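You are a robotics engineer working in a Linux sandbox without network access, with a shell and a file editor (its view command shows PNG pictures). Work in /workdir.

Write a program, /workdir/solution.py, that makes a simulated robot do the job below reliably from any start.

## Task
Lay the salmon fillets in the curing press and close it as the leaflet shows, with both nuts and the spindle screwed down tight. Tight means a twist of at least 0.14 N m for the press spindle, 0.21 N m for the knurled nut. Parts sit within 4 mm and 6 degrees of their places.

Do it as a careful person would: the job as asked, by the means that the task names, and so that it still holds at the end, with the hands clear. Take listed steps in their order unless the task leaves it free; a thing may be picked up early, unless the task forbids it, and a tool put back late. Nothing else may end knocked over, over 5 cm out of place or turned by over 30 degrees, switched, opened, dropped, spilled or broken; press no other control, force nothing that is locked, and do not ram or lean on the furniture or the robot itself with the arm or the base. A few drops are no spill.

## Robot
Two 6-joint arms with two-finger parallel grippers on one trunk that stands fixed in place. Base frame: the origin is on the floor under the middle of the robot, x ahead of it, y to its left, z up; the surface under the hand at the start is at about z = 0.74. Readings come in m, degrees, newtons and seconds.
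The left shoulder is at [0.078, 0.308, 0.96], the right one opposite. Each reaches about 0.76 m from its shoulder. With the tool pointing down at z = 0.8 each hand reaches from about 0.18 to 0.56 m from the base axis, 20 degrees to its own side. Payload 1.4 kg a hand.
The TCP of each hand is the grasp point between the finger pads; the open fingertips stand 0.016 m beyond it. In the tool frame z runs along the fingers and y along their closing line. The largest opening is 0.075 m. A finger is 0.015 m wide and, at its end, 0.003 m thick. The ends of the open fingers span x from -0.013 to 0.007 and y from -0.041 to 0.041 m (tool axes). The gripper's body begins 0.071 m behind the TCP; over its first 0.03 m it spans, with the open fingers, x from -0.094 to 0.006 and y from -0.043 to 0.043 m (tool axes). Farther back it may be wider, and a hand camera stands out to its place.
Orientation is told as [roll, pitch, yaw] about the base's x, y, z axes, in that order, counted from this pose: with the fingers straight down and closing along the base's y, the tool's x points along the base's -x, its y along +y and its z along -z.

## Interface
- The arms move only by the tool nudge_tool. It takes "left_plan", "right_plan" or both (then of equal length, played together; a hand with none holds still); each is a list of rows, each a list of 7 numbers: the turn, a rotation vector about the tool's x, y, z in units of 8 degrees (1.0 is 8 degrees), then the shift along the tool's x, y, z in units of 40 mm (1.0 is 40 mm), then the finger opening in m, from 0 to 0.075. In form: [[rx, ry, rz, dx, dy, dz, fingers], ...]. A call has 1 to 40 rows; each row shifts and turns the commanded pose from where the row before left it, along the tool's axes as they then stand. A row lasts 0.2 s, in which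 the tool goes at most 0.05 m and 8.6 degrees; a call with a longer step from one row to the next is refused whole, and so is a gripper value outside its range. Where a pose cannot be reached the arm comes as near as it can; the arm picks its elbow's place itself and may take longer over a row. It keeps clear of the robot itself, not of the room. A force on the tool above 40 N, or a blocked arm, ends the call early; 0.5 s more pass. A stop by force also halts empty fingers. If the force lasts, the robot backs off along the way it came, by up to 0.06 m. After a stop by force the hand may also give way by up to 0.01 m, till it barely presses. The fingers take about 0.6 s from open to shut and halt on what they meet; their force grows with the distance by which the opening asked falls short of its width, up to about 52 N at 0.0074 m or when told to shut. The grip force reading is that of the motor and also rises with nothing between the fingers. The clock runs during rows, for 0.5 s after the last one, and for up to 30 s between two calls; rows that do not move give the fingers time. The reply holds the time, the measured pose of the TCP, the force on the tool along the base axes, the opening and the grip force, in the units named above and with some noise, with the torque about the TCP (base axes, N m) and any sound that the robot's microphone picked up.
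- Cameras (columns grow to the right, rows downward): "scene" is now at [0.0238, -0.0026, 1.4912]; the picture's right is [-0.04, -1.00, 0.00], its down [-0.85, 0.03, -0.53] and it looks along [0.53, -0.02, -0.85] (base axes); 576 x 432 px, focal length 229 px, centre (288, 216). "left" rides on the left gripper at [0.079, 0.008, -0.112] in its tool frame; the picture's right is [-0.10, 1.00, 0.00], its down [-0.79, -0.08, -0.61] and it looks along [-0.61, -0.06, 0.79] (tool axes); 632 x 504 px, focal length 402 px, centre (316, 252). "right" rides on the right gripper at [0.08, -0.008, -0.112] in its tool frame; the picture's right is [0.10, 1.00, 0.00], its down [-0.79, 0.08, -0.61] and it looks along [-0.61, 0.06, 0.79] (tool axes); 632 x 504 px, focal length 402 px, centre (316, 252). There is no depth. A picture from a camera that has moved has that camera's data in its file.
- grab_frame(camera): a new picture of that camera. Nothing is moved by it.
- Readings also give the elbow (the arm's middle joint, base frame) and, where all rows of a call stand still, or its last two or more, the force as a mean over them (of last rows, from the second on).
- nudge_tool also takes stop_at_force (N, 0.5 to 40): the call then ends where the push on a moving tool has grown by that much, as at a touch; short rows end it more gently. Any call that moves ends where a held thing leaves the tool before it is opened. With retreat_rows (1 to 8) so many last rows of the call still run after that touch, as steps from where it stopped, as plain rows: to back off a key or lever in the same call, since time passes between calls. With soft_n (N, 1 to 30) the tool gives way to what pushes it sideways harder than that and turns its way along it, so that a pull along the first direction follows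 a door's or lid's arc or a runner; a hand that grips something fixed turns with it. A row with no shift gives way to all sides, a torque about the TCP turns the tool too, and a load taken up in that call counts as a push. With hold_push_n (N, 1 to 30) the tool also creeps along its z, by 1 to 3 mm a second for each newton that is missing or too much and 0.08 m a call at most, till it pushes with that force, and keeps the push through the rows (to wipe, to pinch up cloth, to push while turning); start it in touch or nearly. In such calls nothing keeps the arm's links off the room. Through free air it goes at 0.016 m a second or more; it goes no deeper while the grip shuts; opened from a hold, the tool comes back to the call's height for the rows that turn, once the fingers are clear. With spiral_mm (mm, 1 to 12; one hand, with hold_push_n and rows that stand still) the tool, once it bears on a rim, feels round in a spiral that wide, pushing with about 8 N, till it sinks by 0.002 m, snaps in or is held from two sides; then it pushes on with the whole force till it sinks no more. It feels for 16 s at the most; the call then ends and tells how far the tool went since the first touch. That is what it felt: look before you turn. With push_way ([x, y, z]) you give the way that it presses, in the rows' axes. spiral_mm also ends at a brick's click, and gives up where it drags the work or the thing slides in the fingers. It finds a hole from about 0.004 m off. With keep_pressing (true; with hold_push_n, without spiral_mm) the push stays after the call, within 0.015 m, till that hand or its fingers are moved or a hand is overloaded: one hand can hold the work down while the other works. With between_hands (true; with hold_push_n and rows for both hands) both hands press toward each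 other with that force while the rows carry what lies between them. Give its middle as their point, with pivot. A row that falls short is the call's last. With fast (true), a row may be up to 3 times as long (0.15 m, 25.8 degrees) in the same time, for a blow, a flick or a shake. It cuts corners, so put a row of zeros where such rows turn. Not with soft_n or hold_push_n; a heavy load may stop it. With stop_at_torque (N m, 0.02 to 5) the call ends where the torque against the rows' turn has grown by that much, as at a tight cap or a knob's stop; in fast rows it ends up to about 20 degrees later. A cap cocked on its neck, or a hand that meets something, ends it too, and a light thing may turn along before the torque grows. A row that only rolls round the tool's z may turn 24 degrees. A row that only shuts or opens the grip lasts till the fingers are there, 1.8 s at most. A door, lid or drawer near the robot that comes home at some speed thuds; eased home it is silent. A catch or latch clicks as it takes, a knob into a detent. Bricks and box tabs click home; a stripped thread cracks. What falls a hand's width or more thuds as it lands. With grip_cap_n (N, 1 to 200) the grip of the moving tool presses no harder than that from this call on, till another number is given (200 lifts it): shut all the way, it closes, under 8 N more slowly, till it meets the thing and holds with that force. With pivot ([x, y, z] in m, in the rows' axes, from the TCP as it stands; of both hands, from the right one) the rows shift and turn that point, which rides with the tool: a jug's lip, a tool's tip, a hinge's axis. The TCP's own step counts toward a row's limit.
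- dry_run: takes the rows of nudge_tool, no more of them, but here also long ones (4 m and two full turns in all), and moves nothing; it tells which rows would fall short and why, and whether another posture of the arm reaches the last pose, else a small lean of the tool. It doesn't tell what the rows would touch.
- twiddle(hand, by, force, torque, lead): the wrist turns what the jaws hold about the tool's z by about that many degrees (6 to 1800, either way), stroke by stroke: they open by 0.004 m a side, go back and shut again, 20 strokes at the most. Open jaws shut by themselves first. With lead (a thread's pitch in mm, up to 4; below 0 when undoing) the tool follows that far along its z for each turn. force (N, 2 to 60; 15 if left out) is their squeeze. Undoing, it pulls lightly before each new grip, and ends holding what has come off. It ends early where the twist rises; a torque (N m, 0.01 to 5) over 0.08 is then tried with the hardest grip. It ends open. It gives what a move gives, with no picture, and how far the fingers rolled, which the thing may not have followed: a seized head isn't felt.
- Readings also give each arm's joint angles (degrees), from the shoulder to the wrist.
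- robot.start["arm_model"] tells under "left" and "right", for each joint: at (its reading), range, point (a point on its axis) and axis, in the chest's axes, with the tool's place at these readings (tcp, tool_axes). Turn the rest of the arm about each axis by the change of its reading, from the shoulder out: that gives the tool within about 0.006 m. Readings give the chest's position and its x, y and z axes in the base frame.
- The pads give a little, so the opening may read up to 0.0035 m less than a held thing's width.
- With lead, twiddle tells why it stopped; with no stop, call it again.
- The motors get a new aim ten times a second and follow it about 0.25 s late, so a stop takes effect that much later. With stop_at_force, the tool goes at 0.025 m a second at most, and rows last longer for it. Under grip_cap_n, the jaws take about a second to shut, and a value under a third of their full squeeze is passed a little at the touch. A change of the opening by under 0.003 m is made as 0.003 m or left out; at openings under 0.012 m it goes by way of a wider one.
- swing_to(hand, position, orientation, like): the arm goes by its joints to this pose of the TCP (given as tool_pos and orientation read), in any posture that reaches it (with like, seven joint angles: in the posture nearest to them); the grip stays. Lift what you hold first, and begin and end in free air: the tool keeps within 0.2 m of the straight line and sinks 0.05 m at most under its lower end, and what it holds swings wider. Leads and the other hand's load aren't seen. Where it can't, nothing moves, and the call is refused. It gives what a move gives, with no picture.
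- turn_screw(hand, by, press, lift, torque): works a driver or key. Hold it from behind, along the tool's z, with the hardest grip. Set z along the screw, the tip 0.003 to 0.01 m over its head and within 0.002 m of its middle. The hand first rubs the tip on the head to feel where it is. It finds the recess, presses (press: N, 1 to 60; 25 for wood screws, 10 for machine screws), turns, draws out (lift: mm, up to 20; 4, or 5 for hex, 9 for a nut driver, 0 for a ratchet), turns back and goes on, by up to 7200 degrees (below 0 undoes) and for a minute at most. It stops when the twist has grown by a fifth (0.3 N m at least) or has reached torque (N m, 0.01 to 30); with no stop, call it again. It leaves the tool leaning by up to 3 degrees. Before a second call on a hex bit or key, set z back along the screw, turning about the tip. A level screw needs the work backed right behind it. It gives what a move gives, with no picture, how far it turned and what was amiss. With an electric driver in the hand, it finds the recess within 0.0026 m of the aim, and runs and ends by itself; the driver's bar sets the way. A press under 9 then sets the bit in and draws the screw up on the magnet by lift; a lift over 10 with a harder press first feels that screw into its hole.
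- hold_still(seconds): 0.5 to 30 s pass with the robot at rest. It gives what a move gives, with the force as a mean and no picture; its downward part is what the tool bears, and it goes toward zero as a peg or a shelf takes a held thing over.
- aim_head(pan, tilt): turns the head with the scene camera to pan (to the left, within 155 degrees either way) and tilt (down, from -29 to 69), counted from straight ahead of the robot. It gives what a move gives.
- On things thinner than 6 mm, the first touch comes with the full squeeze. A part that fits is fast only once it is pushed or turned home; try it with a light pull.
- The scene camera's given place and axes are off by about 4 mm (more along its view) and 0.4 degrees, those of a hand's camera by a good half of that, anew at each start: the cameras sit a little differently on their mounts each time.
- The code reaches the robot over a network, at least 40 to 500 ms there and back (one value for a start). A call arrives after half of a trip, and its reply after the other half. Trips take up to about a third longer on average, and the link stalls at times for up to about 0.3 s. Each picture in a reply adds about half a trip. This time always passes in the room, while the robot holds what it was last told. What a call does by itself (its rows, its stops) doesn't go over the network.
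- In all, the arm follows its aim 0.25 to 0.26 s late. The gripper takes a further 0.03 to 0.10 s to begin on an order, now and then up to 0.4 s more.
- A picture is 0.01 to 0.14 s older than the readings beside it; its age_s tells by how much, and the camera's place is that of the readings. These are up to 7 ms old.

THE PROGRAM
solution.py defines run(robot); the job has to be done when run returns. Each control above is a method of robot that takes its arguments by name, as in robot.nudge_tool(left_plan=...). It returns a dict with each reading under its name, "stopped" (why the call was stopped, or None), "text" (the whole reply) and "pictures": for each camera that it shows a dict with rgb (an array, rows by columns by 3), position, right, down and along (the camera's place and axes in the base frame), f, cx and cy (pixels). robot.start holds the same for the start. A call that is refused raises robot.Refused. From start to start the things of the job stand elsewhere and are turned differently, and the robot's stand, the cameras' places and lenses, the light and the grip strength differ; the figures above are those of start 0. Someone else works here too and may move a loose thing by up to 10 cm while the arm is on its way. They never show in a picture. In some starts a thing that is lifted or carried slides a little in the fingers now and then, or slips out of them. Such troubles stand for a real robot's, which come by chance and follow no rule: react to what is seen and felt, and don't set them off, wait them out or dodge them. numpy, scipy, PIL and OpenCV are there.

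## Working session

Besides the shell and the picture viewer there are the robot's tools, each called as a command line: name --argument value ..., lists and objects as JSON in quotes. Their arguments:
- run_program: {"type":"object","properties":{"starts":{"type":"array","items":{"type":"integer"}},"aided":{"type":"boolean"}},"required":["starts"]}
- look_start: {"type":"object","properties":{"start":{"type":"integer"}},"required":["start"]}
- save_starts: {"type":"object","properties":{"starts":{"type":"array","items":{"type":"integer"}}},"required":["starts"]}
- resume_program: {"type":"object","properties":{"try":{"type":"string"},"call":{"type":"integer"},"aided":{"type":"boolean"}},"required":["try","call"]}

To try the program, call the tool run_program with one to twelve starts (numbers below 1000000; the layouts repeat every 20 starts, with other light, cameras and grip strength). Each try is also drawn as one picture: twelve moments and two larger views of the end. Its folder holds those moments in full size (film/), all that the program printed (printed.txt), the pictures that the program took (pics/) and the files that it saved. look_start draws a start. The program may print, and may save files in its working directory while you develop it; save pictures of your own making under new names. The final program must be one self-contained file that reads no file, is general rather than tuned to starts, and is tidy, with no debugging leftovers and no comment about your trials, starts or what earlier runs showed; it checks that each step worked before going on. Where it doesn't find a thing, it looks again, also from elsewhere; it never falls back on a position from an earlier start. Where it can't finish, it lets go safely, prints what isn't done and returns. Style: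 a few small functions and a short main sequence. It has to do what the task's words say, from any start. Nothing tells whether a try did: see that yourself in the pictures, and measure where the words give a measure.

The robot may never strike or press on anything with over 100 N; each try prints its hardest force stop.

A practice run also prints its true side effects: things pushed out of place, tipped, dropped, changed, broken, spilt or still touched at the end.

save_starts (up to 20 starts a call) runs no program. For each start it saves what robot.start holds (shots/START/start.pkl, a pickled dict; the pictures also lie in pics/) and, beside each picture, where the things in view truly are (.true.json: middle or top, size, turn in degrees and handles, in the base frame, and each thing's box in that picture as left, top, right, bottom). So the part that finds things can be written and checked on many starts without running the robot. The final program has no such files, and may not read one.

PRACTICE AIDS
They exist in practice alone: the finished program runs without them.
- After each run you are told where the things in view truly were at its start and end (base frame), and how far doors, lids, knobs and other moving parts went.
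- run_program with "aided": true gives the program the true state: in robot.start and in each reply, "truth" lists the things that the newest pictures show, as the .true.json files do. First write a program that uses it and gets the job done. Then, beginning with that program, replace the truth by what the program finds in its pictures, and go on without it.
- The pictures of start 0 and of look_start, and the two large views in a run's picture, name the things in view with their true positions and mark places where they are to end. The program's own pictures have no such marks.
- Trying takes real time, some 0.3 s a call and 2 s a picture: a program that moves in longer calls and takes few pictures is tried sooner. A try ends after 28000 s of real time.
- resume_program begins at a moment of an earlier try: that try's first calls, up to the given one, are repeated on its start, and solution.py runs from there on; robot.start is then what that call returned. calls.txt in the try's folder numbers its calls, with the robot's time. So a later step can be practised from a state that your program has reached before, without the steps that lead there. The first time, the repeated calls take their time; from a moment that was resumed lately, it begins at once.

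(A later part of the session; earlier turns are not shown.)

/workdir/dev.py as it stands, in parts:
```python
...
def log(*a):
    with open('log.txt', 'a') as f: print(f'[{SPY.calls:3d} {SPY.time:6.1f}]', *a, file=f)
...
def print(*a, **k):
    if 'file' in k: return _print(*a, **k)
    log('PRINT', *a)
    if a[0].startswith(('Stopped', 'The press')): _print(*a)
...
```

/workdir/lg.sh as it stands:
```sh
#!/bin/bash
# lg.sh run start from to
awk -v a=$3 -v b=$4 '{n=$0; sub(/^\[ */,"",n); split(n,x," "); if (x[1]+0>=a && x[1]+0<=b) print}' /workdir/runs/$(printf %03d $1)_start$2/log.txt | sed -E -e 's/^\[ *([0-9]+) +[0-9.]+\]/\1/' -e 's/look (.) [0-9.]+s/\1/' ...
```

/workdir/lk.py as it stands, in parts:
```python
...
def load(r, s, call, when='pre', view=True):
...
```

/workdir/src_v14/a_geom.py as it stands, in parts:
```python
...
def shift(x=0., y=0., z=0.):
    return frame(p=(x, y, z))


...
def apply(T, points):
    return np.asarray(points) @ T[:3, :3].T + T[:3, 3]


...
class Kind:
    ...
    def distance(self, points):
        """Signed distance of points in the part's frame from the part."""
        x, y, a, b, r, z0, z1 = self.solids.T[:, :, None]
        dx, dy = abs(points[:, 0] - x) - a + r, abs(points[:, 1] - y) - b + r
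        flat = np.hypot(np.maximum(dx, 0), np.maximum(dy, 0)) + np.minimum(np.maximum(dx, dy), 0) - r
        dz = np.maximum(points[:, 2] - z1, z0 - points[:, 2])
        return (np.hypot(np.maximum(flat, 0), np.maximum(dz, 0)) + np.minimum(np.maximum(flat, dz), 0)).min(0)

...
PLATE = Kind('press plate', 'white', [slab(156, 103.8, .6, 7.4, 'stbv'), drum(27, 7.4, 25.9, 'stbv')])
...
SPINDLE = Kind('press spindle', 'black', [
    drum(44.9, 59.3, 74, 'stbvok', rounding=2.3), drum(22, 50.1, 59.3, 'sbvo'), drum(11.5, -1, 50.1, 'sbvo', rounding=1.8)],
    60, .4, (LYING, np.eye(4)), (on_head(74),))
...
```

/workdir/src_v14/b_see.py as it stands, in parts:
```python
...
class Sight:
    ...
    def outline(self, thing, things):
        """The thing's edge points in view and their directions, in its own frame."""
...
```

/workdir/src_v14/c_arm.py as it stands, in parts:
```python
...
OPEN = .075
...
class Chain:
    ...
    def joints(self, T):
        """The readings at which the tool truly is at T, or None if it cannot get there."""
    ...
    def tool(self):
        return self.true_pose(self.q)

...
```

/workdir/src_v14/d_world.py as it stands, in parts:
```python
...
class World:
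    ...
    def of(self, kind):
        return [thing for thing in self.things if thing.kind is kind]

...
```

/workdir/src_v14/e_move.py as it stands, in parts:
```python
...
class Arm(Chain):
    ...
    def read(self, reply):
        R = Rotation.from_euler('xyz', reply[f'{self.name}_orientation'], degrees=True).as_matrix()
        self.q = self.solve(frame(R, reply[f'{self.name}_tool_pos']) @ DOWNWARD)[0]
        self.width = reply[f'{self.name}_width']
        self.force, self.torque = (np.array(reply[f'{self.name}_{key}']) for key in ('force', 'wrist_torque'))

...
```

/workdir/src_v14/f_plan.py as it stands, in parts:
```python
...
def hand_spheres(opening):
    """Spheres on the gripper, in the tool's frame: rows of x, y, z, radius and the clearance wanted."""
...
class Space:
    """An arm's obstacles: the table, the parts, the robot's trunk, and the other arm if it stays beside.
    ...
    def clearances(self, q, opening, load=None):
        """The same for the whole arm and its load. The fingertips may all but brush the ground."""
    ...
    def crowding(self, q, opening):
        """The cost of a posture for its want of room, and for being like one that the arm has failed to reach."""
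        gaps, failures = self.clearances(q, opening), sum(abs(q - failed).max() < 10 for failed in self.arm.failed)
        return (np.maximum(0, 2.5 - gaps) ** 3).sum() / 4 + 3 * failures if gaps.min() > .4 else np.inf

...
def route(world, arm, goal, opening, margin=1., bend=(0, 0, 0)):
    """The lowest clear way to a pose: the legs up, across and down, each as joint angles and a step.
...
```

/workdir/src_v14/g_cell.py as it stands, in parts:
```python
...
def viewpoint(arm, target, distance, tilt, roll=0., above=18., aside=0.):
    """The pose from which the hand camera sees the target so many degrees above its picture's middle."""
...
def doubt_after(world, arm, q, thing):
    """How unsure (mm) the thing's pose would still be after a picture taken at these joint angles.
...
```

View /workdir/pics/a.png

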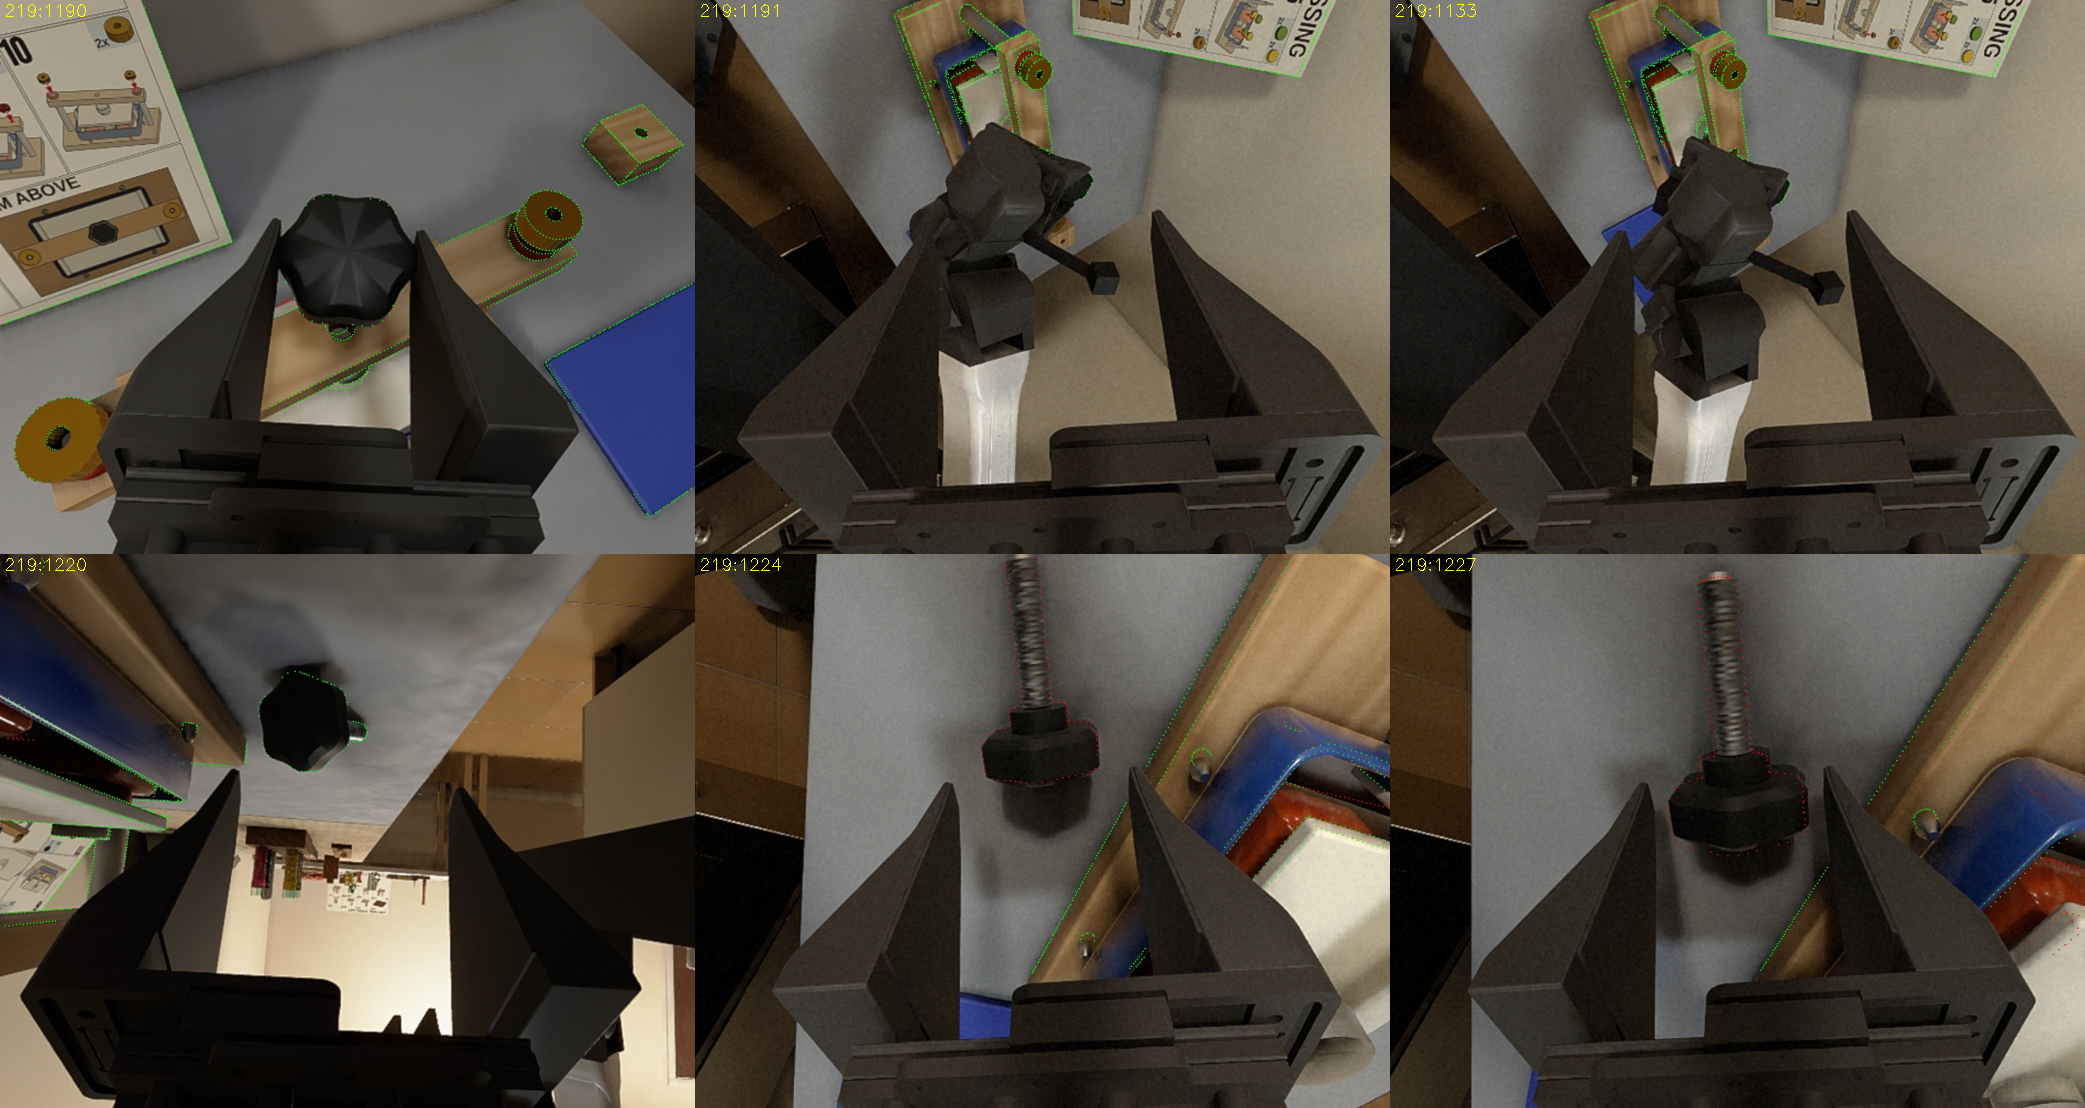

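```bash
cd /workdir && cat src/f_plan.py
```

```text
# ---------------------------------------------------------------- clearance and routes

@functools.cache
def hand_spheres(opening):
    """Spheres on the gripper, in the tool's frame: rows of x, y, z, radius and the clearance wanted."""
    points = [*skin_of(slab(100, 86, -90, -71, '', x=-44).size, .013)]
    for sections in (finger(opening, side) for side in ENDS):
        for a, b, c, d in [*sections, *(sections[1:] + sections[:-1]) / 2]:
            count = 2 + int((a - d)[0] / .009)
            points += [*np.linspace(a, d, count), *np.linspace(b, c, count)]
    spheres = np.vstack([np.c_[points, np.zeros(len(points))],
                         np.linspace([-.044, 0, -.115, .03], [-.044, 0, -.166, .03], 4),
                         np.linspace([-.015, 0, -.115, .008], [.07, 0, -.112, .008], 8),
                         [[.08, y, -.112, .017] for y in (-.008, .008)]])
    return np.c_[spheres, .002 + .045 * np.minimum(norm(spheres[:, :3] - [0, 0, .016], axis=1), .2)]


def spine(links):
    """Points along the middle of the forearm, the wrist and the hand."""
    return np.vstack([apply(links[2], np.linspace([.06, 0, .06], [.22, 0, .06], 6)), apply(links[3], [[0, 0, 0], [0, 0, -.04]]),
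                      apply(links[4], [[.03, 0, 0], [.06, 0, 0]]),
                      apply(links[6], [[-.044, 0, -.14], [-.044, 0, -.08], [0, 0, 0], [.05, 0, -.112]])])


class Space:
    """An arm's obstacles: the table, the parts, the robot's trunk, and the other arm if it stays beside.
    One part may be left out, or taken to lie at another pose."""

    def __init__(self, world, arm, without=None, at=None, beside=False):
        bodies = [(thing.kind, thing.pose) for thing in world.things if thing is not without and thing.carrier is not arm]
        bodies += [] if at is None else [(without.kind, at)]
        self.arm, self.bodies = arm, [(kind, T[:3, 3], inv(T)) for kind, T in bodies]
        self.brush = (without or arm.load).brush if without or arm.load else 0
        self.other = np.vstack([spine(arm.other.links(q)) for q in (arm.other.q, *arm.other.ahead)]) if beside else 9 * UP

    def gaps(self, spheres):
        """The distance to the table and to each near part, as a share of what is wanted.
        A fillet gives a little to the fingers' flanks."""
        points, radii, wanted = spheres[:, :3], spheres[:, 3], spheres[:, 4]
        low, high = points.min(0), points.max(0)
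        gaps = [((points[:, 2] - TABLE - radii) / wanted).min()]
        for kind, centre, back in self.bodies:
            if norm(centre - np.clip(centre, low, high)) < kind.radius + .06:
                local = apply(back, points)
                k = (abs(local - kind.box[0]) - kind.box[1]).max(1) < radii + 3 * wanted
                if k.any():
                    give = (.002 * (kind is FILLET) + self.brush * (kind in LAID)) * np.minimum((points[k, 2] - low[2]) / .012, 1)
                    gaps.append(((kind.distance(local[k]) + give - radii[k]) / wanted[k]).min())
        return np.array(gaps)

    def clearances(self, q, opening, load=None):
        """The same for the whole arm and its load. The fingertips may all but brush the ground."""
        links = shift(z=.002) @ self.arm.stance() @ self.arm.links(q + self.arm.slack(q))
        hand, middle = hand_spheres(round(opening, 3)), spine(links)
        spheres = [np.c_[apply(links[6], hand[:, :3]), hand[:, 3:]], np.c_[middle[:10], np.tile([.036, .01], (10, 1))]]
        if load:
            skin = apply(load.place, load.kind.skin)
            spheres.append(np.c_[apply(links[6], skin), 0 * skin[:, 0], .004 + .04 * norm(skin, axis=1)])
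        apart = norm(middle[:, None] - self.other, axis=-1).min()
        x, y, z = spheres[0][:, :3].T
        trunk = min(np.hypot(x - .06, abs(y) - .3)[z < 1.05].min(initial=1) - .13, x[z < .9].min(initial=1) - .17)
        return np.r_[self.gaps(np.vstack(spheres)), (apart - .13) / .015, trunk / .015]

    def room(self, path, opening, load):
        return min((self.clearances(q, opening, load).min() for q in path), default=9)

    def crowding(self, q, opening):
        """The cost of a posture for its want of room, and for being like one that the arm has failed to reach."""
        gaps, failures = self.clearances(q, opening), sum(abs(q - failed).max() < 10 for failed in self.arm.failed)
        return (np.maximum(0, 2.5 - gaps) ** 3).sum() / 4 + 3 * failures if gaps.min() > .4 else np.inf

    def open_above(self, T, opening, load):
        path = climb(self.arm, T, max(TABLE + .22, T[2, 3] + .04))
        return path is not None and self.room(path, opening, load) > .45


def strain(q):
    """The cost of a posture near the arm's limits."""
    if q is None:
        return np.inf
    return (max(0, 50 - q[2]) / 25) ** 2 + (q[5] / 120) ** 2 * .3 + (q[5] / 120) ** 8 + ((q[4] - 90) / 80) ** 4 + (q[3] / 90) ** 8


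def climb(arm, T, z):
    """Joint angles on the way from T up to the height z. Where the reach ends, the hand tips outward, then draws back."""
    path, give = [], 0
    outward = shift(*T[:3, 3]) @ spin('z', heading(T[:3, 3] - arm.shoulder))
    for rise in np.linspace(0, z - T[2, 3], 2 + int((z - T[2, 3]) / .02))[1:] if z > T[2, 3] else []:
        while True:
            q = arm.joints(outward @ shift(-.005 * max(0, give - 12), 0, rise) @ spin('y', -1.5 * min(give, 12)) @ inv(outward) @ T)
            if q is not None and q[2] > 19 + min(8, 70 * rise):
                break
            if (give := give + 1) > 50:
                return None
        path.append(q)
    return path


def above(arm, T, height):
    """The pose that the arm comes to when it climbs from T."""
    path = climb(arm, T, T[2, 3] + height)
    if path is None:
        raise Trouble(f'the {arm.name} arm cannot reach that far')
    return arm.true_pose(path[-1]) if path else T


def route(world, arm, goal, opening, margin=1., bend=(0, 0, 0)):
    """The lowest clear way to a pose: the legs up, across and down, each as joint angles and a step.
    On the way across, the shoulder, elbow and wrist may bend aside by some degrees."""
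    space, end, best = Space(world, arm, beside=True), arm.joints(goal), (-np.inf, None)
    if end is None:
        raise Trouble(f'the {arm.name} arm cannot reach that far')
    openings = arm.width, max(arm.width, opening), max(arm.width * bool(arm.load), opening)
    up, down = [], []
    for z in TABLE + np.array([0, .09, .13, .17, .21, .25, .29, .33]):
        up, down = climb(arm, arm.tool, z) or up, climb(arm, goal, z) or down
        a, b = [arm.q, *up][-1], [end, *down][-1]
        t = np.linspace(0, 1, 3 + int((abs(b - a).max() + norm(bend)) / 2.5))[:, None]
        across = a + t * (b - a) + np.sin(np.pi * t) * np.r_[0, bend, 0, 0]
        legs = up, list(np.clip(across, *JOINT_RANGE)), [end, *down][-2::-1]
        rooms = [space.room(leg, width, arm.load) for leg, width in zip(legs, openings)]
        worth = min(rooms[1], 2.5 * rooms[2], 2.5) + min(3 * rooms[0], 1)
        least = min(margin, space.room([a], openings[1], arm.load) - .1)
        if rooms[1] > least and rooms[2] > .4 * margin and worth > best[0] + .05:
            best = worth, [(leg, top * np.clip(room / 2, .4, 1)) for leg, room, top in zip(legs, rooms, (.025, .04, .025))]
        if worth == 3.5:
            break
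    if best[1] is None:
        raise Trouble(f'the {arm.name} arm has no clear way')
    return best[1] if best[1][2][0] else best[1][:2]


# ---------------------------------------------------------------- grips

def sites(width, low, high, spots=((0, 0),), turns=(0,), cost=0, swing=0, origin=np.eye(4)):
    """Where a part is gripped (mm): at spots, across a width, with the fingertips down to low and the pads
    touching up to high. At turn 0 the fingers close along y; in a rough grip they may come askew by the swing."""
    return [(cost + (x / 60) ** 2 * (len(spots) > 1), origin @ shift(x / 1000, y / 1000, (low + high) / 2000) @ spin('z', turn),
             width / 1000, (high - low) / 1000, swing) for x, y in spots for turn in turns]


HOVER = .035
PAD = np.array([(x, 0, z) for z in range(-4, 17, 2) for x in np.linspace(np.interp(-z, -FINGER_Z, FINGER_BACK), 6.8, 5)]) / 1000
TILTS = (-30, -15, 0, 10, 20, 30, 38, 45, 50, 54, 58)
SITES = {
    DISH: sites(2.5, 12, 36, [(x, 57.75) for x in (-30, 0, 30)], (0, 180)) + sites(2.5, 12, 36, [(90.75, 0)], (90, 270), 1),
    RACK: sites(3, 32, 58, [(84.2, 0)], (90, 270)) + sites(32, 32, 58, [(84.2, 0)], (0, 180), 1),
    SACHET: [site for low in (3, 6, 8)
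             for site in sites(22, low, 16, [(x, 0) for x in (-12, 0, 12)], cost=(low / 6) ** 2, swing=42)],
    FILLET: [site for x in (0, -8, 8, -12, 12) for low in (4, 8, 12) if abs(x) + low < 22
             for site in sites(48, low, 24, [(x, 0)], cost=(x / 10) ** 2 + low / 16, swing=42)],
    LEMON: sites(41.6, 3, 10), CUCUMBER: sites(41.6, 3, 10), CAP: sites(37, 2, 14),
    PLATE: sites(27.5, 10, 26, turns=range(0, 180, 15)),
    BEAM: sites(38, 2, 20, [(x, 0) for x in (-95, -75, -50, -25, 0, 25, 50, 75, 95)]),
    COLLAR: sites(28, 1.5, 9), NUT: sites(30, 4, 16), SPINDLE: sites(47, 60, 75, turns=(0, 15, 30, 45))}
# The same for parts on their side or head, counted from the ground under them.
SIDE_SITES = {kind: sites(width, low, low + 14, [(0, 0), (4, 0)], (0, 180))
              for kind, width, low in ((CAP, 37, 11), (COLLAR, 28, 7), (NUT, 30, 8))}
SIDE_SITES[SPINDLE] = sites(47, 14, 34, [(5, 0)], (0, 180))
HEAD_SITES = {CAP: sites(37, 2, 14), NUT: sites(30, 1.5, 11), SPINDLE: sites(11.5, 48, 64, turns=(0, 15, 30, 45))}
# To fetch a spindle that lies far off, its shaft and the faces of its knob will do.
KNOB = LYING @ shift(z=.0666) @ spin('y', -90)
FETCH_SITES = [site for x, low, cost in ((-30, 7, 0), (-40, 5, 1), (-48, 3, 3))
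               for site in sites(11.5, low, low + 11, [(x, 0)], (0, 180), cost, 42)]
FETCH_SITES += [site for side in ENDS for y, low in ((14, 6), (9, 11))
                for site in sites(15, low, low + 8, [(0, side * y)], (-90 * side,), 2, 42, KNOB)]


class Grip(collections.namedtuple('Grip', 'cost arm site tool width depth slant final opening', defaults=(0, None, None))):
    """Site and tool count from the thing, final is the tool's pose counted from the seat.
    Fingers that come askew need the slant on top of the width."""

    def fits(self, opening):
        return min(.75 * self.width, self.width - .0014) < opening < self.width + self.slant + .005


@functools.cache
def grip_at(depth, tilt, swing):
    """The tool's pose in a site's frame, tilted about the closing line, which is level but may be swung."""
    R = spin('z', swing) @ spin('y', -tilt) @ DOWNWARD
    pad = apply(R, PAD)
    middle = pad[pad[:, 2] < pad[:, 2].min() + depth].mean(0)
    return shift(-middle[0], -middle[1], -depth / 2 - pad[:, 2].min()) @ R


def way_down(kind, pose, tool, tips=(0,)):
    """How a thing that is taken from this pose, with the tool's pose counted from it, is best laid on the table:
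    how often it then still has to be turned over, its pose there, and that in which it is let go, which may be tipped."""
    rests, hand, turns = (kind.rests[0], *kind.tumbles), hand_spheres(.03), np.array([spin('z', a) for a in range(0, 360, 5)])
    for needed, rest in enumerate(rests[:1 + np.argmin([abs(lean(rest) - lean(pose)) for rest in rests])]):
        ups = (rest @ turns @ tool)[:, 2]
        rest = rest @ turns[np.argmin(abs(ups[:, 1]) + ups[:, 2]) * sideways(rest)]
        for tip in tips:
            T = rest @ tool @ spin('y', tip) @ inv(tool)
            T = shift(*(apply(rest, kind.box[0]) - apply(T, kind.box[0]))[:2], -apply(T, kind.skin)[:, 2].min() * bool(tip)) @ T
            if (apply(T @ tool, hand[:, :3])[:, 2] - hand[:, 3] - .6 * hand[:, 4]).min() > -.002:
                return needed, rest, T
    return needed, rest, rest


def grips(arms, kind, pose, rough=False):
    """Ways to hold a thing that lies at this pose, cheapest first. Rough ones serve to fetch it or to turn it over.
    A fillet is best held at a slant, which keeps the fingers off the rack's handle."""
    rest, places, tilts, found = kind.rest_like(pose), SITES[kind], TILTS, []
    tumbled, best = lean(rest) > lean(kind.rests[0]) + 1, 48 * (kind is FILLET and not rough)
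    if lean(rest):
        places = SIDE_SITES[kind] + FETCH_SITES * (rough and kind is SPINDLE) if sideways(rest) else HEAD_SITES[kind]
        tilts += (62, 65, -38, -42, -45, -50, -58) if tumbled else (62, 65)
    for (cost, site, width, depth, most), tilt, swing in itertools.product(places, tilts, (0, -15, 15, -30, 30, -42, 42)):
        if abs(swing) <= most * rough:
            tool = inv(rest) @ site @ grip_at(depth, tilt, swing)
            cost += ((tilt - best) / 45) ** 2 + (tilt < 0) + (swing / 15) ** 2
            cost += rough and tumbled and 8 * way_down(kind, pose, tool)[0]
            found += [Grip(cost, arm, inv(rest) @ site, tool, width, depth, .0004 * abs(swing)) for arm in arms]
    return sorted(found, key=lambda grip: grip.cost)


def best_pose(space, poses, openings, spares, limit=30):
    """The cheapest of these tool poses that has room, and reach for some spare moves: cost, index, opening."""
    arm, best = space.arm, (limit, None, None)
    for cost, i, q in sorted((strain(q), i, q) for i, q in enumerate(map(arm.joints, poses))):
        if cost >= best[0]:
            break
        if all(arm.joints(spare @ poses[i]) is not None for spare in spares):
            best = min([best] + [(cost + space.crowding(q, opening), i, opening) for opening in openings], key=lambda b: b[0])
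    return best


def placings(world, arms, thing, pose, task):
    """The grips of a thing that lies at this pose which can bring it to its seat, cheapest and untried first."""
    goal, spaces, found = task.goal(), {arm: Space(world, arm, thing) for arm in arms}, []
    turns = [spin('z', turn) for turn in range(0, 360, 180 if thing.kind.period == 180 else 15)]
    swings = [goal @ spin('z', turn) @ inv(goal) @ shift(.003, 0, 0) for turn in (-30, -60) if thing.kind is NUT]
    spares = [shift(.006, 0, task.hover), *swings]
    spares += [shift(.004, 0, task.hover) @ goal @ spin('y', 4 * end) @ inv(goal) for end in ENDS if thing.kind is BEAM]
    for grip in grips(arms, thing.kind, pose):
        space, load = spaces[grip.arm], Thing(thing.kind, inv(grip.tool))
        cost, i, _ = best_pose(space, [goal @ turn @ grip.tool for turn in turns], [grip.width + .003], spares)
        if i is not None and space.open_above(shift(z=task.hover) @ goal @ turns[i] @ grip.tool, grip.width, load):
            final = turns[i] @ grip.tool
            cost += sum(space.crowding(grip.arm.joints(move @ goal @ final), grip.width) for move in swings)
            cost += 2 * sum(arm is grip.arm and np.allclose(tried, final, atol=.01) for arm, tried in task.tried)
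            found.append(grip._replace(cost=grip.cost + cost, final=final))
    return sorted(found, key=lambda grip: grip.cost)


def choose(world, thing, pose, options, limit=30):
    """The best of these grips that can take the thing where it lies, if any."""
    spaces, best = {arm: Space(world, arm, thing, pose) for arm in {grip.arm for grip in options}}, None
    turns = [spin('z', turn) for turn in range(0, 360, 360 if sideways(pose) else thing.kind.period or 15)]
    spare = shift(.002, 0, .045 if thing.kind is SPINDLE and lean(pose) < 45 else .02)
    for grip in itertools.takewhile(lambda grip: grip.cost < limit, options):
        space, openings = spaces[grip.arm], [min(grip.width + grip.slant + gap, OPEN) for gap in (.0045, .007, .013, .022)]
        cost, i, opening = best_pose(space, [pose @ turn @ grip.tool for turn in turns], openings, [spare], limit - grip.cost)
        if i is not None and space.open_above(pose @ turns[i] @ grip.tool, opening, None):
            limit = grip.cost + cost
            best = grip._replace(cost=limit, site=turns[i] @ grip.site, tool=turns[i] @ grip.tool, opening=opening)
    return best


# ---------------------------------------------------------------- handier places

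def awkward(arm, kind, T):
    """The cost of a place on the table: things lie best at a handy distance, pointing at the shoulder."""
    way = T[:3, 3] - arm.shoulder
    turn = wrap(bearing(T) - heading(way), 360 if kind is SPINDLE else kind.period or 1)
    return ((norm(way[:2]) - .38) / .08) ** 2 + (turn / 35) ** 2


def elbow_room(world, space, kind, T):
    """The least distance of a thing at T from the table's edge and from other things."""
    skin = apply(T, kind.skin)
    inside = min(cv2.pointPolygonTest(world.rim, p, True) for p in cv2.convexHull(np.float32(skin[:, :2]))[:, 0]) - .005
    return min(inside, .02 * space.gaps(np.c_[skin, np.tile([0, .02], (len(skin), 1))])[1:].min(initial=3))


def free_spot(world, arm, task):
    """The place on the table for the arm's load from which it is best taken to its seat."""
    thing, space, found = arm.load, Space(world, arm), []
    kind = thing.kind
    needed, rest, tipped = way_down(kind, thing.pose, inv(thing.place), (0, 6, -6, 12, -12, 20, -20))
    arms = arm, arm.other
    options = grips(arms, kind, rest, True) if needed else placings(world, arms, thing, shift(z=TABLE) @ rest, task)
    takers = {grip.arm: grip.cost for grip in options[::-1]} or {arm: 0}
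    spots = [shift(*arm.shoulder[:2], TABLE) @ spin('z', azimuth) @ shift(radius) @ spin('z', turn) @ rest
             for radius in np.arange(.3, .66, .035) for azimuth in range(-63, 64, 7) for turn in range(0, 360, 20)]
    places = collections.Counter()
    for T in sorted(spots, key=lambda T: min(cost + awkward(taker, kind, T) for taker, cost in takers.items())):
        tool = T @ inv(rest) @ tipped @ inv(thing.place)
        place = (*T[:2, 3] // .03, bearing(T) // 30 * (kind.period > 0 or sideways(T)))
        q = arm.joints(shift(z=.004) @ tool)
        if places[place] < 3 and strain(q) < 3 and (room := elbow_room(world, space, kind, T)) > .008:
            cost = strain(q) + max(0, 3 - room / .012) ** 2 + space.crowding(q, arm.width + .012)
            if cost < np.inf and space.open_above(shift(z=.02) @ tool, arm.width, thing):
                grip = choose(world, thing, T, options)
                found.append((cost + (grip.cost if grip else 40 + awkward(arm, kind, T)), tool @ thing.place))
                places[place] += 1
        if len(found) > (25 if any(cost < 30 for cost, _ in found) else 120):
            break
    if not found:
        raise Trouble(f'there is no place to set the {kind.name} down')
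    return min(found, key=lambda item: item[0])[1]


def touches(arm, point, rolls):
    """Tool poses that set the closed fingertips' lowest edge on a point."""
    for tilt, roll, aside in itertools.product((25, 35, 45, 52, 57, 61, 65, 70, 75), rolls, (0, -15, 15, -30, 30, -50, 50)):
        T = hand_pose((0, 0, 0), heading(point - arm.shoulder) + aside, tilt, roll)
        tips = apply(T, [finger(0, side)[0] for side in ENDS]).reshape(-1, 3)
        yield shift(*point - tips[tips[:, 2] < tips[:, 2].min() + .0005].mean(0)) @ T


def pulls(arm, thing):
    """Ways to draw a thing with the fingertips: a cost, the point where they catch it and the legs of their path.
    The beam is hooked by a hole, other things behind their far edge or as near to that as the arm gets.
    A lying spindle is better rolled round its tip, by a push on its knob, hub or shaft."""
    def leg(degrees, length):
        return spin('z', degrees)[:3, 0] * length
    if thing.kind is BEAM:
        ways = [leg(degrees, length) for degrees in range(0, 360, 30) for length in (.05, .1, .15)]
        for end, first, second in itertools.product(ENDS, ways, ways):
            if first @ second > 0:
                yield 10 * (norm(first) + norm(second)), apply(thing.pose, [end * STUD_X / 1000, 0, .02]), (first, second)
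        return
    if thing.kind is SPINDLE and sideways(thing.pose):
        tip = shift(*thing.pose[:3, 3]) @ spin('z', bearing(thing.pose))
        side = np.sign(wrap(bearing(thing.pose) - heading(tip[:3, 3] - arm.shoulder)))
        for (x, y, z), turn in itertools.product(((.064, .029, .028), (.048, .018, .02), (.04, .014, .012)), (35, 50)):
            arc = [apply(tip @ spin('z', side * a), [x, -side * y, z]) for a in (0, turn / 2, turn)]
            yield -15 - 100 * x - turn / 4, arc[0], np.diff(arc, axis=0)
    skin = apply(thing.pose, np.vstack([skin_of(size, .003) for size in thing.kind.solids]))
    middle = skin.mean(0)
    for aside, short, length in itertools.product(range(-100, 101, 25), np.arange(0, .045, .007), (.03, .05, .08, .12)):
        way = leg(heading(arm.shoulder - middle) + aside, 1)
        strip = skin[abs(np.cross(skin - middle, way)[:, 2]) < .005]
        point = middle + way * (((strip - middle) @ way).min() - .008 + short)
        yield 200 * short + (aside / 30) ** 2 + 30 * max(0, length - .08), np.r_[point[:2], strip[:, 2].max()], (way * length,)


def trail(thing, point, legs):
    """The poses that the thing takes as it is drawn; a long one follows like a trailer."""
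    T, poses = thing.pose, []
    for step in (leg / count for leg in legs for count in [round(norm(leg) / .01)] for _ in range(count)):
        tail = (T[:3, 3] - point) * [1, 1, 0]
        turn = np.degrees(np.cross(step, tail)[2] / norm(tail) / {BEAM: .19, SPINDLE: .07}.get(thing.kind, np.inf))
        T, point = shift(*point + step) @ spin('z', turn) @ shift(*-point) @ T, point + step
        poses.append(T)
    return poses


def clear_pulls(world, arms, thing):
    """The pulls that have room, handiest and untried first:
    the arm, the tool's pose at the catch, the fingertips' path and the thing's last pose."""
    spaces, starts = {arm: Space(world, arm, thing) for arm in arms}, {}
    options = [(cost + awkward(arm, thing.kind, poses[-1]) + 5 * repeats, arm, point, legs, poses) for arm in arms
               for cost, point, legs in pulls(arm, thing) if norm((point - arm.shoulder)[:2]) < .78
               for poses, repeats in [(trail(thing, point, legs), sum(norm(point - p) < .008 for p in thing.catches))]]
    least = min(.005, elbow_room(world, spaces[arms[0]], thing.kind, thing.pose) - .001)
    for _, arm, point, legs, poses in sorted(options, key=lambda option: option[0]):
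        space = spaces[arm]

        def cost(T):
            q = arm.joints(T)
            return np.inf if q is None or arm.joints(shift(z=.012) @ T) is None else strain(q) + space.crowding(q, 0)
        if (key := (arm, *point)) not in starts:
            found = [(cost(T), T) for T in touches(arm, point, (0, -45, 45) + (-90, 90) * (thing.kind is not BEAM))
                     if thing.kind.distance(apply(inv(thing.pose) @ T, hand_spheres(0)[:, :3])).min() > -.001]
            starts[key] = [T for c, T in sorted(found, key=lambda item: item[0]) if c < np.inf and space.open_above(T, 0, None)]
        if starts[key] and all(elbow_room(world, space, thing.kind, T) > least for T in poses[::-1]):
            moves = np.cumsum([0 * UP, *np.repeat(legs, 4, 0) / 4], 0)
            costs = [max(cost(shift(*move) @ T) for move in moves) for T in starts[key][:12]]
            if min(costs) < cost(starts[key][0]) + 2:
                yield arm, starts[key][np.argmin(costs)], point + moves[::4], poses[-1]


def choose_pull(world, arms, thing):
    """The handiest pull after which the thing can be gripped, or else has the freest way to the robot."""
    found = []
    for pull in itertools.islice(clear_pulls(world, arms, thing), 40):
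        arm, _, _, end = pull
        if len(found) < 12 and choose(world, thing, end, grips(arms, thing.kind, end, True), 12):
            return pull
        way = spin('z', heading(arm.shoulder - end[:3, 3]))[:3, 0]
        room = min(elbow_room(world, Space(world, arm, thing), thing.kind, shift(*way * far) @ end) for far in (.02, .04, .06))
        found.append((min(room, .008), pull))
    if not found:
        raise Trouble(f'the {thing.kind.name} is out of reach')
    return max(found, key=lambda item: item[0])[1]
```

```bash
cd /workdir && cat src/e_move.py
```

```text
# ---------------------------------------------------------------- moving the arms

class Arm(Chain):
    """An arm that goes to true poses. Its joints stick, so the aim leads each moving joint by its play.
    Rows give only changes, so where the aim stands is learnt from where the arm comes to rest."""
    PLAY = np.array([.06, .26, .15, .55, .48, .46])
    LARGE = np.array([1, 1, 1, 0, 0, 0])

    def __init__(self, robot, name, belief):
        super().__init__(name, belief)
        self.robot, self.opening, self.other, self.ahead, self.failed = robot, OPEN, None, [], []
        self.load = self.grip = self.origin = None
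        self.home = hand_pose((.22, .48 * self.side, 1.03), 48 * self.side, 10)
        self.sample = robot.start['pictures'][name]
        self.read(robot.start)
        self.aim, self.gain, self.touching = self.q, 1, False

    @property
    def holding(self):
        return self.width > min(.003, .4 * self.grip.width)

    def read(self, reply):
        R = Rotation.from_euler('xyz', reply[f'{self.name}_orientation'], degrees=True).as_matrix()
        self.q = self.solve(frame(R, reply[f'{self.name}_tool_pos']) @ DOWNWARD)[0]
        self.width = reply[f'{self.name}_width']
        self.force, self.torque = (np.array(reply[f'{self.name}_{key}']) for key in ('force', 'wrist_torque'))

    def rows(self, aims):
        poses = [self.links(q)[6] for q in (self.aim, *aims)]
        for A, B in zip(poses, poses[1:]):
            x = untwist(inv(A) @ B)
            steps = [A, *between(A, B, 1 + int(max(norm(x[:3]) / .048, np.degrees(norm(x[3:])) / 8.4)))]
            for x in (untwist(inv(a) @ b) for a, b in zip(steps, steps[1:])):
                yield np.r_[np.degrees(x[3:]) / 8, x[:3] / .04, self.opening].tolist()

    def send(self, aims, **options):
        """Plays joint aims as rows. Gives why they were stopped, if they were."""
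        before, rows = self.q, list(self.rows(aims))
        for first in range(0, len(rows), 40):
            try:
                reply = self.robot.nudge_tool(**{f'{self.name}_plan': rows[first:first + 40]}, **options)
            except self.robot.Refused as refusal:
                reply = dict(self.robot.hold_still(seconds=.5), stopped=str(refusal))
            if stopped := reply['stopped'] or 'short by' in reply['text'] and 'a row fell short':
                break
        self.read(reply)
        self.aim, self.gain = (self.q, 1) if stopped else (aims[-1], self.gain)
        self.fade(norm(self.q - before))
        return stopped

    def paced(self, path, step, degrees):
        """Joint aims from here along a path, a step or so many degrees apart."""
        fine, cost = [self.q], [0]
        for goal in path:
            for q in np.linspace(fine[-1], goal, 2 + int(abs(goal - fine[-1]).max() / 3))[1:]:
                x = untwist(inv(self.links(fine[-1])[6]) @ self.links(q)[6])
                cost.append(cost[-1] + max(norm(x[:3]) / step, np.degrees(norm(x[3:])) / degrees, 1e-6))
                fine.append(q)
        marks = np.linspace(0, cost[-1], int(cost[-1]) + 2)[1:]
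        aims, lead, last = [], np.zeros(6), self.q
        for q in np.transpose([np.interp(marks, cost, column) for column in np.transpose(fine)]):
            moved = abs(q - last) > .05
            lead, last = np.where(moved, np.sign(q - last) * self.PLAY, lead), np.where(moved, q, last)
            aims.append(q + lead)
        return aims

    def follow(self, path, step, touch=False, rest=3, degrees=7, **options):
        """Goes along a path of joint angles and comes to rest, in free air or in touch with something,
        which bends the arm."""
        aims = self.paced(path, step, degrees)
        stopped = self.send(aims + aims[-1:] * rest, **options)
        if touch or self.touching:
            self.shake(1.5)
        self.touching = touch
        if stopped:
            self.failed += path[-1:] * ('left the tool' not in stopped)
            raise Trouble(f'the {self.name} arm was stopped: {stopped}')
        if rest and not touch:
            lag = path[-1] - self.q
            self.aim = self.aim - lag + (1 - self.gain) * np.clip(lag, -self.PLAY - .2, self.PLAY + .2)
            self.gain = max(.15, self.gain / (1 + self.gain))

    def travel(self, legs, opening):
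        """Follows the legs of a route; the fingers take their new opening once the first is done."""
        uncapped = {} if self.load else {'grip_cap_n': 200}
        for path, step in legs:
            if path:
                self.follow(path, step, rest=3 * (path[-1] is legs[-1][0][-1]), **uncapped)
            self.opening = opening

    def line(self, *goals):
        """The joint angles along straight lines through these poses."""
        path = [self.joints(T) for A, B in zip((self.tool, *goals), goals) for x in [untwist(inv(A) @ B)]
                for T in between(A, B, 1 + int(max(norm(x[:3]) / .01, norm(x[3:]) / .1)))]
        if path[-1] is None:
            raise Trouble(f'the {self.name} arm cannot reach that far')
        return [q for q in path if q is not None]

    def glide(self, goal, step=.01, touch=False):
        self.follow(self.line(goal), step, touch)

    def slope(self, points):
        """How points of the hand move with the joints (m per degree), in rows of three."""
        return np.transpose([apply(self.true_pose(self.q + turn) - self.true_pose(self.q - turn), points).ravel()
                             for turn in np.eye(6) / 2])

    def creep(self, point, moves):
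        """Shifts a point of the hand, in touch, through small offsets with the large joints alone, which stick least."""
        steps = np.linalg.pinv(self.slope([point]) * self.LARGE, 1e-3)
        self.follow([self.q + steps @ move for move in moves], .003, True)

    def miss(self, goal, points):
        """How far points of the hand are from where they are with the tool at the goal; height counts half."""
        return (apply(goal, points) - apply(self.tool, points)) * [1, 1, .5]

    def trim(self, goal, points, within, share=.9):
        """Works the miss off by small steps, with the wrist only while the hand's bearing is wrong.
        The points' middle is brought within a share of what each of them may miss."""
        for tries in range(4):
            miss, J = self.miss(goal, points), self.slope(points) * np.tile([1, 1, .5], len(points))[:, None]
            large, whole = (solve(K.T @ K + 1e-8 * np.eye(6), K.T @ miss.ravel()) for K in (J * self.LARGE, J))
            left = norm(miss - (J @ large).reshape(-1, 3), axis=1).max()
            if left > within * (1 + .5 * tries) and tries < 3:
                self.follow(self.line(goal) if abs(whole).max() > 2 else [self.q + whole], .01)
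            elif norm((J @ large).reshape(-1, 3).mean(0)) > within * (share + .15 * tries):
                self.follow([self.q + large], .01)
            else:
                return

    def jaws(self, opening, **options):
        self.opening = float(min(opening, OPEN))
        self.send([self.aim] * 2, **options)

    def shut(self, **options):
        """Shuts the fingers and waits until they rest."""
        for _ in range(6):
            before = self.width
            self.jaws(0, **options)
            if before - self.width < .001:
                return

    def let_go(self, opening):
        """Opens; in touch the aim is first taken back to where the arm is, so that it does not spring."""
        if self.touching:
            self.send([self.q] * 2)
        self.jaws(opening)

    def view(self):
        view = View(self.robot.grab_frame(camera=self.name)['pictures'][self.name], self)
        self.mask_hand(view)
        self.other.mask_hand(view)
        return view
```

```bash
cd /workdir && cat > v1.py <<'E'
from lk import *
cell,arm,v,R=load(45,219,1130,'post'); w=cell.world; t=arm.load; o=arm.other
print(arm.q.round(), arm.tool.round(2)); arm.ahead=[arm.joints(shift(z=-.036)@arm.tool)]
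space,target=Space(w,o,beside=True),apply(t.pose,t.kind.box[0]); n=collections.Counter()
for d,tilt,roll,aside in itertools.product((.2,.26,.33,.4,.48,.56),(0,25,45),(0,-60,60),(0,-35,35,-70,70)):
    T=viewpoint(o,target,d+t.kind.radius/2,tilt,roll,13,aside); q=o.joints(T)
    if q is None or q[2]>=145: n['ik']+=1; continue
    c=space.crowding(q,OPEN)
    if c>.7: n['crowd' if c<99 else 'inf']+=1
    if c<5:
        try: route(w,o,T,OPEN); ok=True
        except Trouble: ok=False
        print(d,tilt,roll,aside,round(c,2),ok,round(doubt_after(w,o,q,t),2), space.clearances(q,OPEN)[-2:].round(1))
print(n)
for c in (1133,1136,1139,1191):
    cell,arm,v,R=load(45,219,c); t=arm.other.load; print(c,len(v.outline(t,w.things)[0]))
E
python3 v1.py; cat > v2.py <<'E'
# puts without a watch view
import re,glob,sys
for d in sorted(glob.glob('runs/04[0-5]_start*/log.txt')):
    L=open(d,errors='ignore').read().split('\n')
    for i,l in enumerate(L):
        if 'TAKE' in l and 'ROUGH' not in l:
            seg=[]
            for m in L[i+1:]:
                if 'TAKE' in m or 'PRINT' in m or 'SEATED' in m or 'SPOT' in m: break
                seg.append(m)
            k=[j for j,m in enumerate(seg) if 'inhand' in m and ' off ' in m]
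            if len(k)>2 and not any('view' in m for m in seg[k[0]:k[2]]): print(d[5:18], l[:60], sum('-1.00' in m for m in seg), len(k))
E
python3 v2.py
```

```text
[  53.   40.   75.   49.  143. -103.] [[ 0.5  -0.49  0.71  0.48]
 [-0.3  -0.87 -0.39 -0.01]
 [ 0.82 -0.02 -0.58  0.97]
 [ 0.    0.    0.    1.  ]]
0.33 0 -60 -35 0.96 False 2.8 [ 0.9 55.3]
0.33 25 -60 -35 0.8 True 2.77 [ 1.  55.3]
0.33 45 -60 -35 1.14 False 3.06 [ 0.8 18. ]
0.4 0 0 -35 1.96 False 3.91 [ 0.5 55.3]
0.4 25 0 -35 1.8 False 4.69 [ 0.6 55.3]
0.4 45 0 -35 0.9 False 5.02 [ 1.  55.3]
0.48 0 0 0 0.0 True 8.86 [ 2.7 55.3]
0.48 0 -60 0 0.0 True 4.14 [ 4.2 55.3]
0.48 25 0 0 0.0 True 8.86 [ 2.8 55.3]
0.48 25 -60 0 0.0 True 3.77 [ 4.3 55.3]
0.48 45 0 0 0.0 True 8.86 [ 4.2 55.3]
0.48 45 -60 0 0.0 True 4.89 [ 4.1 55.3]
Counter({'ik': 173, 'inf': 85, 'crowd': 6})
1133 15
1136 12
1139 15
1191 12
```

```bash
cd /workdir && cat > v3.py <<'E'
from lk import *
for c in (1224,1227):
    cell,arm,v,R=load(45,219,c,'post'); w=cell.world; p=w.of(PLATE)[0]
    h=hand_spheres(round(arm.width,3)); P=apply(arm.tool,h[:,:3]); d=p.kind.distance(apply(inv(p.pose),P))-h[:,3]; k=d.argmin()
    print(c,d[k]*1000,h[k]*1000,P[k], Space(w,arm,w.of(SPINDLE)[0]).clearances(arm.q,arm.width).round(1), arm.tool[:3,3], (inv(cell.base.pose)@p.pose)[:3,3])
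E
python3 v3.py; ./lg.sh 45 219 608 634 | cut -c1-140;  ./lg.sh 45 224 505 526 | cut -c1-140; grep -a -h -E "CENTRE|KICK" runs/045_*/log.txt | cut -c1-150
```

```text
1224 34.06446385770154 [-41.9     34.913  -26.       0.       5.0977] [0.4092 0.0073 0.8371] [ 15.4  11.8 514.3   8.9] [0.3604 0.0308 0.8103] [-0.0077 -0.0025  0.0726]
1227 16.532079553235228 [-72.      39.893  -56.       0.       6.9212] [ 0.4259 -0.0141  0.8313] [  5.3   5.9   3.5   2.2   7.    3.4   5.    4.  515.7   8.9] [0.3594 0.0339 0.7748] [-0.0077 -0.0022  0.0725]
608 r w74.8 plate 0.97 err[0 -0 -0] tilt 0/0 off [-2.3 -0.1 -0.1] turn 0.7 lean 0.2
608 SEATED plate [-2.3 -0.1 -0.1] turn 0.7 lean 0.2
609 view l beam dist 0.28 az -177 el 48 3s
612 l w75.0 beam 0.99 err[0 0 -0] tilt 0/0
612 TAKE beam [601 -9.6 740.1] right cost 6.9 w38 lean 0 tilt 50 swing 0 open 45 at [-95 0 11]
616 r w44.7 beam 0.91 err[0 0 -0] tilt 0/0
617 trim [0.6 0.8 -5.8]3.3 -> [0.9 -1.4 0.3]1.9 1 calls
617 PRINT press beam: there is no room at the press beam
617 view r beam dist 0.28 az -117 el 42 2s
621 r w74.8 beam 0.90 err[0 0 -0] tilt 0/0
621 TAKE beam [601.1 -9.3 740.1] right cost 8.0 w38 lean 0 tilt 54 swing 0 open 51 at [-50 0 11]
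625 r w50.6 beam 0.87 err[1 1 -0] tilt 0/0 | low: cap0.4
628 trim [2.4 5.3 0.4]6.4 -> [-0.2 -0.1 0.4]0.7 3 calls
628 PRINT press beam: there is no room at the press beam
628 view r beam dist 0.28 az -117 el 42 3s
632 r w74.8 beam 0.90 err[1 1 -0] tilt 0/0 | low: fillet0.3
632 TAKE beam [601.3 -8.7 740.1] right cost 8.5 w38 lean 0 tilt 54 swing 0 open 45 at [-75 0 11]
505 r w35.6 cap 0.74 err[0 0 -1] tilt 1/0 inhand [9.6 -0.1 15 ] off [0.7 -2 3.7] turn 0.5 lean 1.0
506 l w74.9 cap 0.68 err[-1 -0 -1] tilt 1/0 inhand [9.8 -0 14.8] off [0.1 -1.2 3.8] turn -0.5 lean 1.3
508 r w35.6 cap 0.85 err[-0 -0 -0] tilt 3/0 inhand [8.7 -0 14.9] off [-0.5 0.2 1.3] turn 0.3 lean 3.1
509 l w74.9 cap 0.60 err[-0 -0 -0] tilt 3/0 inhand [8.9 -0 14.8] off [-0.5 0.4 1.2] turn 0.3 lean 2.9 | low: fillet0.3
513 l w74.9 cap 0.80 err[-0 -1 -1] tilt 0/0 off [-1.6 0.2 0.5] turn 0.3 lean 0.2
514 view r cap dist 0.22 az -141 el 22 3s
516 r w74.6 cap 0.91 err[-1 -1 -0] tilt 2/0 off [-1.5 0.6 1.1] turn 0.0 lean 2.0 | low: fillet0.3
516 SEATED cap [-1.5 0.6 1.1] turn 0.0 lean 2.0
517 SNAP 3 thrust cap
517 view r plate dist 0.26 az -176 el 42 3s
519 r w74.6 plate 0.79 err[-1 -0 -0] tilt 0/0 off [-0.2 -0.2 -0.2] turn 0.2 lean 0.1 | low: spindl0.4
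519 SEATED plate [-0.2 -0.2 -0.2] turn 0.2 lean 0.1
519 KICK
519 CENTRE cap [-0.3 0.4 90.3]
522 l w61.9 cap -1.00 err[5 -4 -1] tilt 0/0 | low: rack0.0
524 trim [17.4 3.9 -1.9]18.2 -> [0.2 -1.7 3.1]2.6 2 calls
524 PRINT press plate: there is no room at the thrust cap
524 view l plate dist 0.26 az 113 el 42 3s
526 l w74.9 plate 0.75 err[-1 -0 -0] tilt 0/0 off [-0.1 0 0 ] turn 0.1 lean 0.2
526 SEATED plate [-0.1 0 0 ] turn 0.1 lean 0.2
526 SEATED cap [-0.5 0.1 0.7] turn 0.1 lean 0.4
526 KICK DONE
526 view l beam dist 0.28 az 121 el 42 2s
[648 1212.8] KICK
[648 1212.8] CENTRE cap [-0.3 -0.6 89.9]
[660 1234.9] CENTRED TRUE [0.489, 0.054, 0.838] yaw -38.0 tilt 0 TRUE [0.483, 0.052, 0.822] yaw -92.0 tilt 0
[662 1239.8] CENTRE cap [ 2.4 -6.  89.9]
[672 1253.5] CENTRED TRUE [0.484, 0.053, 0.838] yaw -38.0 tilt 0 TRUE [0.483, 0.052, 0.822] yaw -92.0 tilt 0
[674 1258.1] CENTRE cap [ 0.9 -0.8 89.9]
[687 1275.6] CENTRED TRUE [0.483, 0.052, 0.838] yaw -38.0 tilt 0 TRUE [0.483, 0.052, 0.822] yaw -92.0 tilt 0
[689 1281.3] KICK DONE
[527  983.6] KICK
[527  983.6] CENTRE cap [-1.1 -0.5 90.1]
[538 1000.7] CENTRED TRUE [0.465, -0.062, 0.838] yaw 14.0 tilt 0 TRUE [0.457, -0.06, 0.822] yaw -90.0 tilt 0
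[540 1005.6] CENTRE cap [-2.3 -8.2 89.9]
[552 1024.1] CENTRED TRUE [0.457, -0.061, 0.838] yaw 15.0 tilt 0 TRUE [0.457, -0.06, 0.822] yaw -90.0 tilt 0
[554 1029.9] KICK DONE
[524 1076.4] KICK
[524 1076.4] CENTRE cap [-2.4  0.5 90.1]
[538 1099.8] CENTRED TRUE [0.452, 0.042, 0.838] yaw -171.0 tilt 0 TRUE [0.457, 0.04, 0.822] yaw -90.0 tilt 0
[540 1105.5] CENTRE cap [ 2.5  5.2 90.1]
[550 1123.0] CENTRED TRUE [0.457, 0.04, 0.838] yaw -169.0 tilt 0 TRUE [0.457, 0.04, 0.822] yaw -90.0 tilt 0
[552 1128.4] KICK DONE
[224  418.1] CENTRE rack [-1.8 -1.9 28. ]
[235  436.6] CENTRED TRUE [0.479, -0.058, 0.797] yaw -95.0 tilt 0 TRUE [0.477, -0.056, 0.822] yaw -95.0 tilt 0
[519 1013.5] KICK
[519 1013.5] CENTRE cap [-0.3  0.4 90.3]
[526 1037.7] KICK DONE
[234  517.5] CENTRE rack [ 2.  -1.8 28. ]
[243  535.9] CENTRED TRUE [0.481, 0.123, 0.797] yaw 91.0 tilt 0 TRUE [0.48, 0.121, 0.822] yaw -89.0 tilt 0
[511 1195.2] KICK
[511 1195.2] CENTRE cap [ 0.1 -0.1 89.9]
[522 1218.7] CENTRED TRUE [0.459, 0.051, 0.838] yaw 146.0 tilt 0 TRUE [0.462, 0.049, 0.822] yaw -92.0 tilt 0
[524 1224.2] CENTRE cap [ 2.5  2.6 89.7]
[539 1254.0] CENTRED TRUE [0.462, 0.047, 0.838] yaw 145.0 tilt 0 TRUE [0.462, 0.049, 0.822] yaw -92.0 tilt 0
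[541 1259.3] KICK DONE
[542 1080.1] KICK
[542 1080.1] CENTRE cap [-0.5  1.3 90. ]
[557 1110.1] CENTRED TRUE [0.471, 0.056, 0.838] yaw -7.0 tilt 0 TRUE [0.475, 0.05, 0.822] yaw -86.0 tilt 0
[559 1115.6] CENTRE cap [ 5.3  3.6 89.9]
[578 1152.0] CENTRED TRUE [0.474, 0.05, 0.838] yaw -5.0 tilt 0 TRUE [0.475, 0.05, 0.822] yaw -86.0 tilt 0
[580 1157.5] KICK DONE
```

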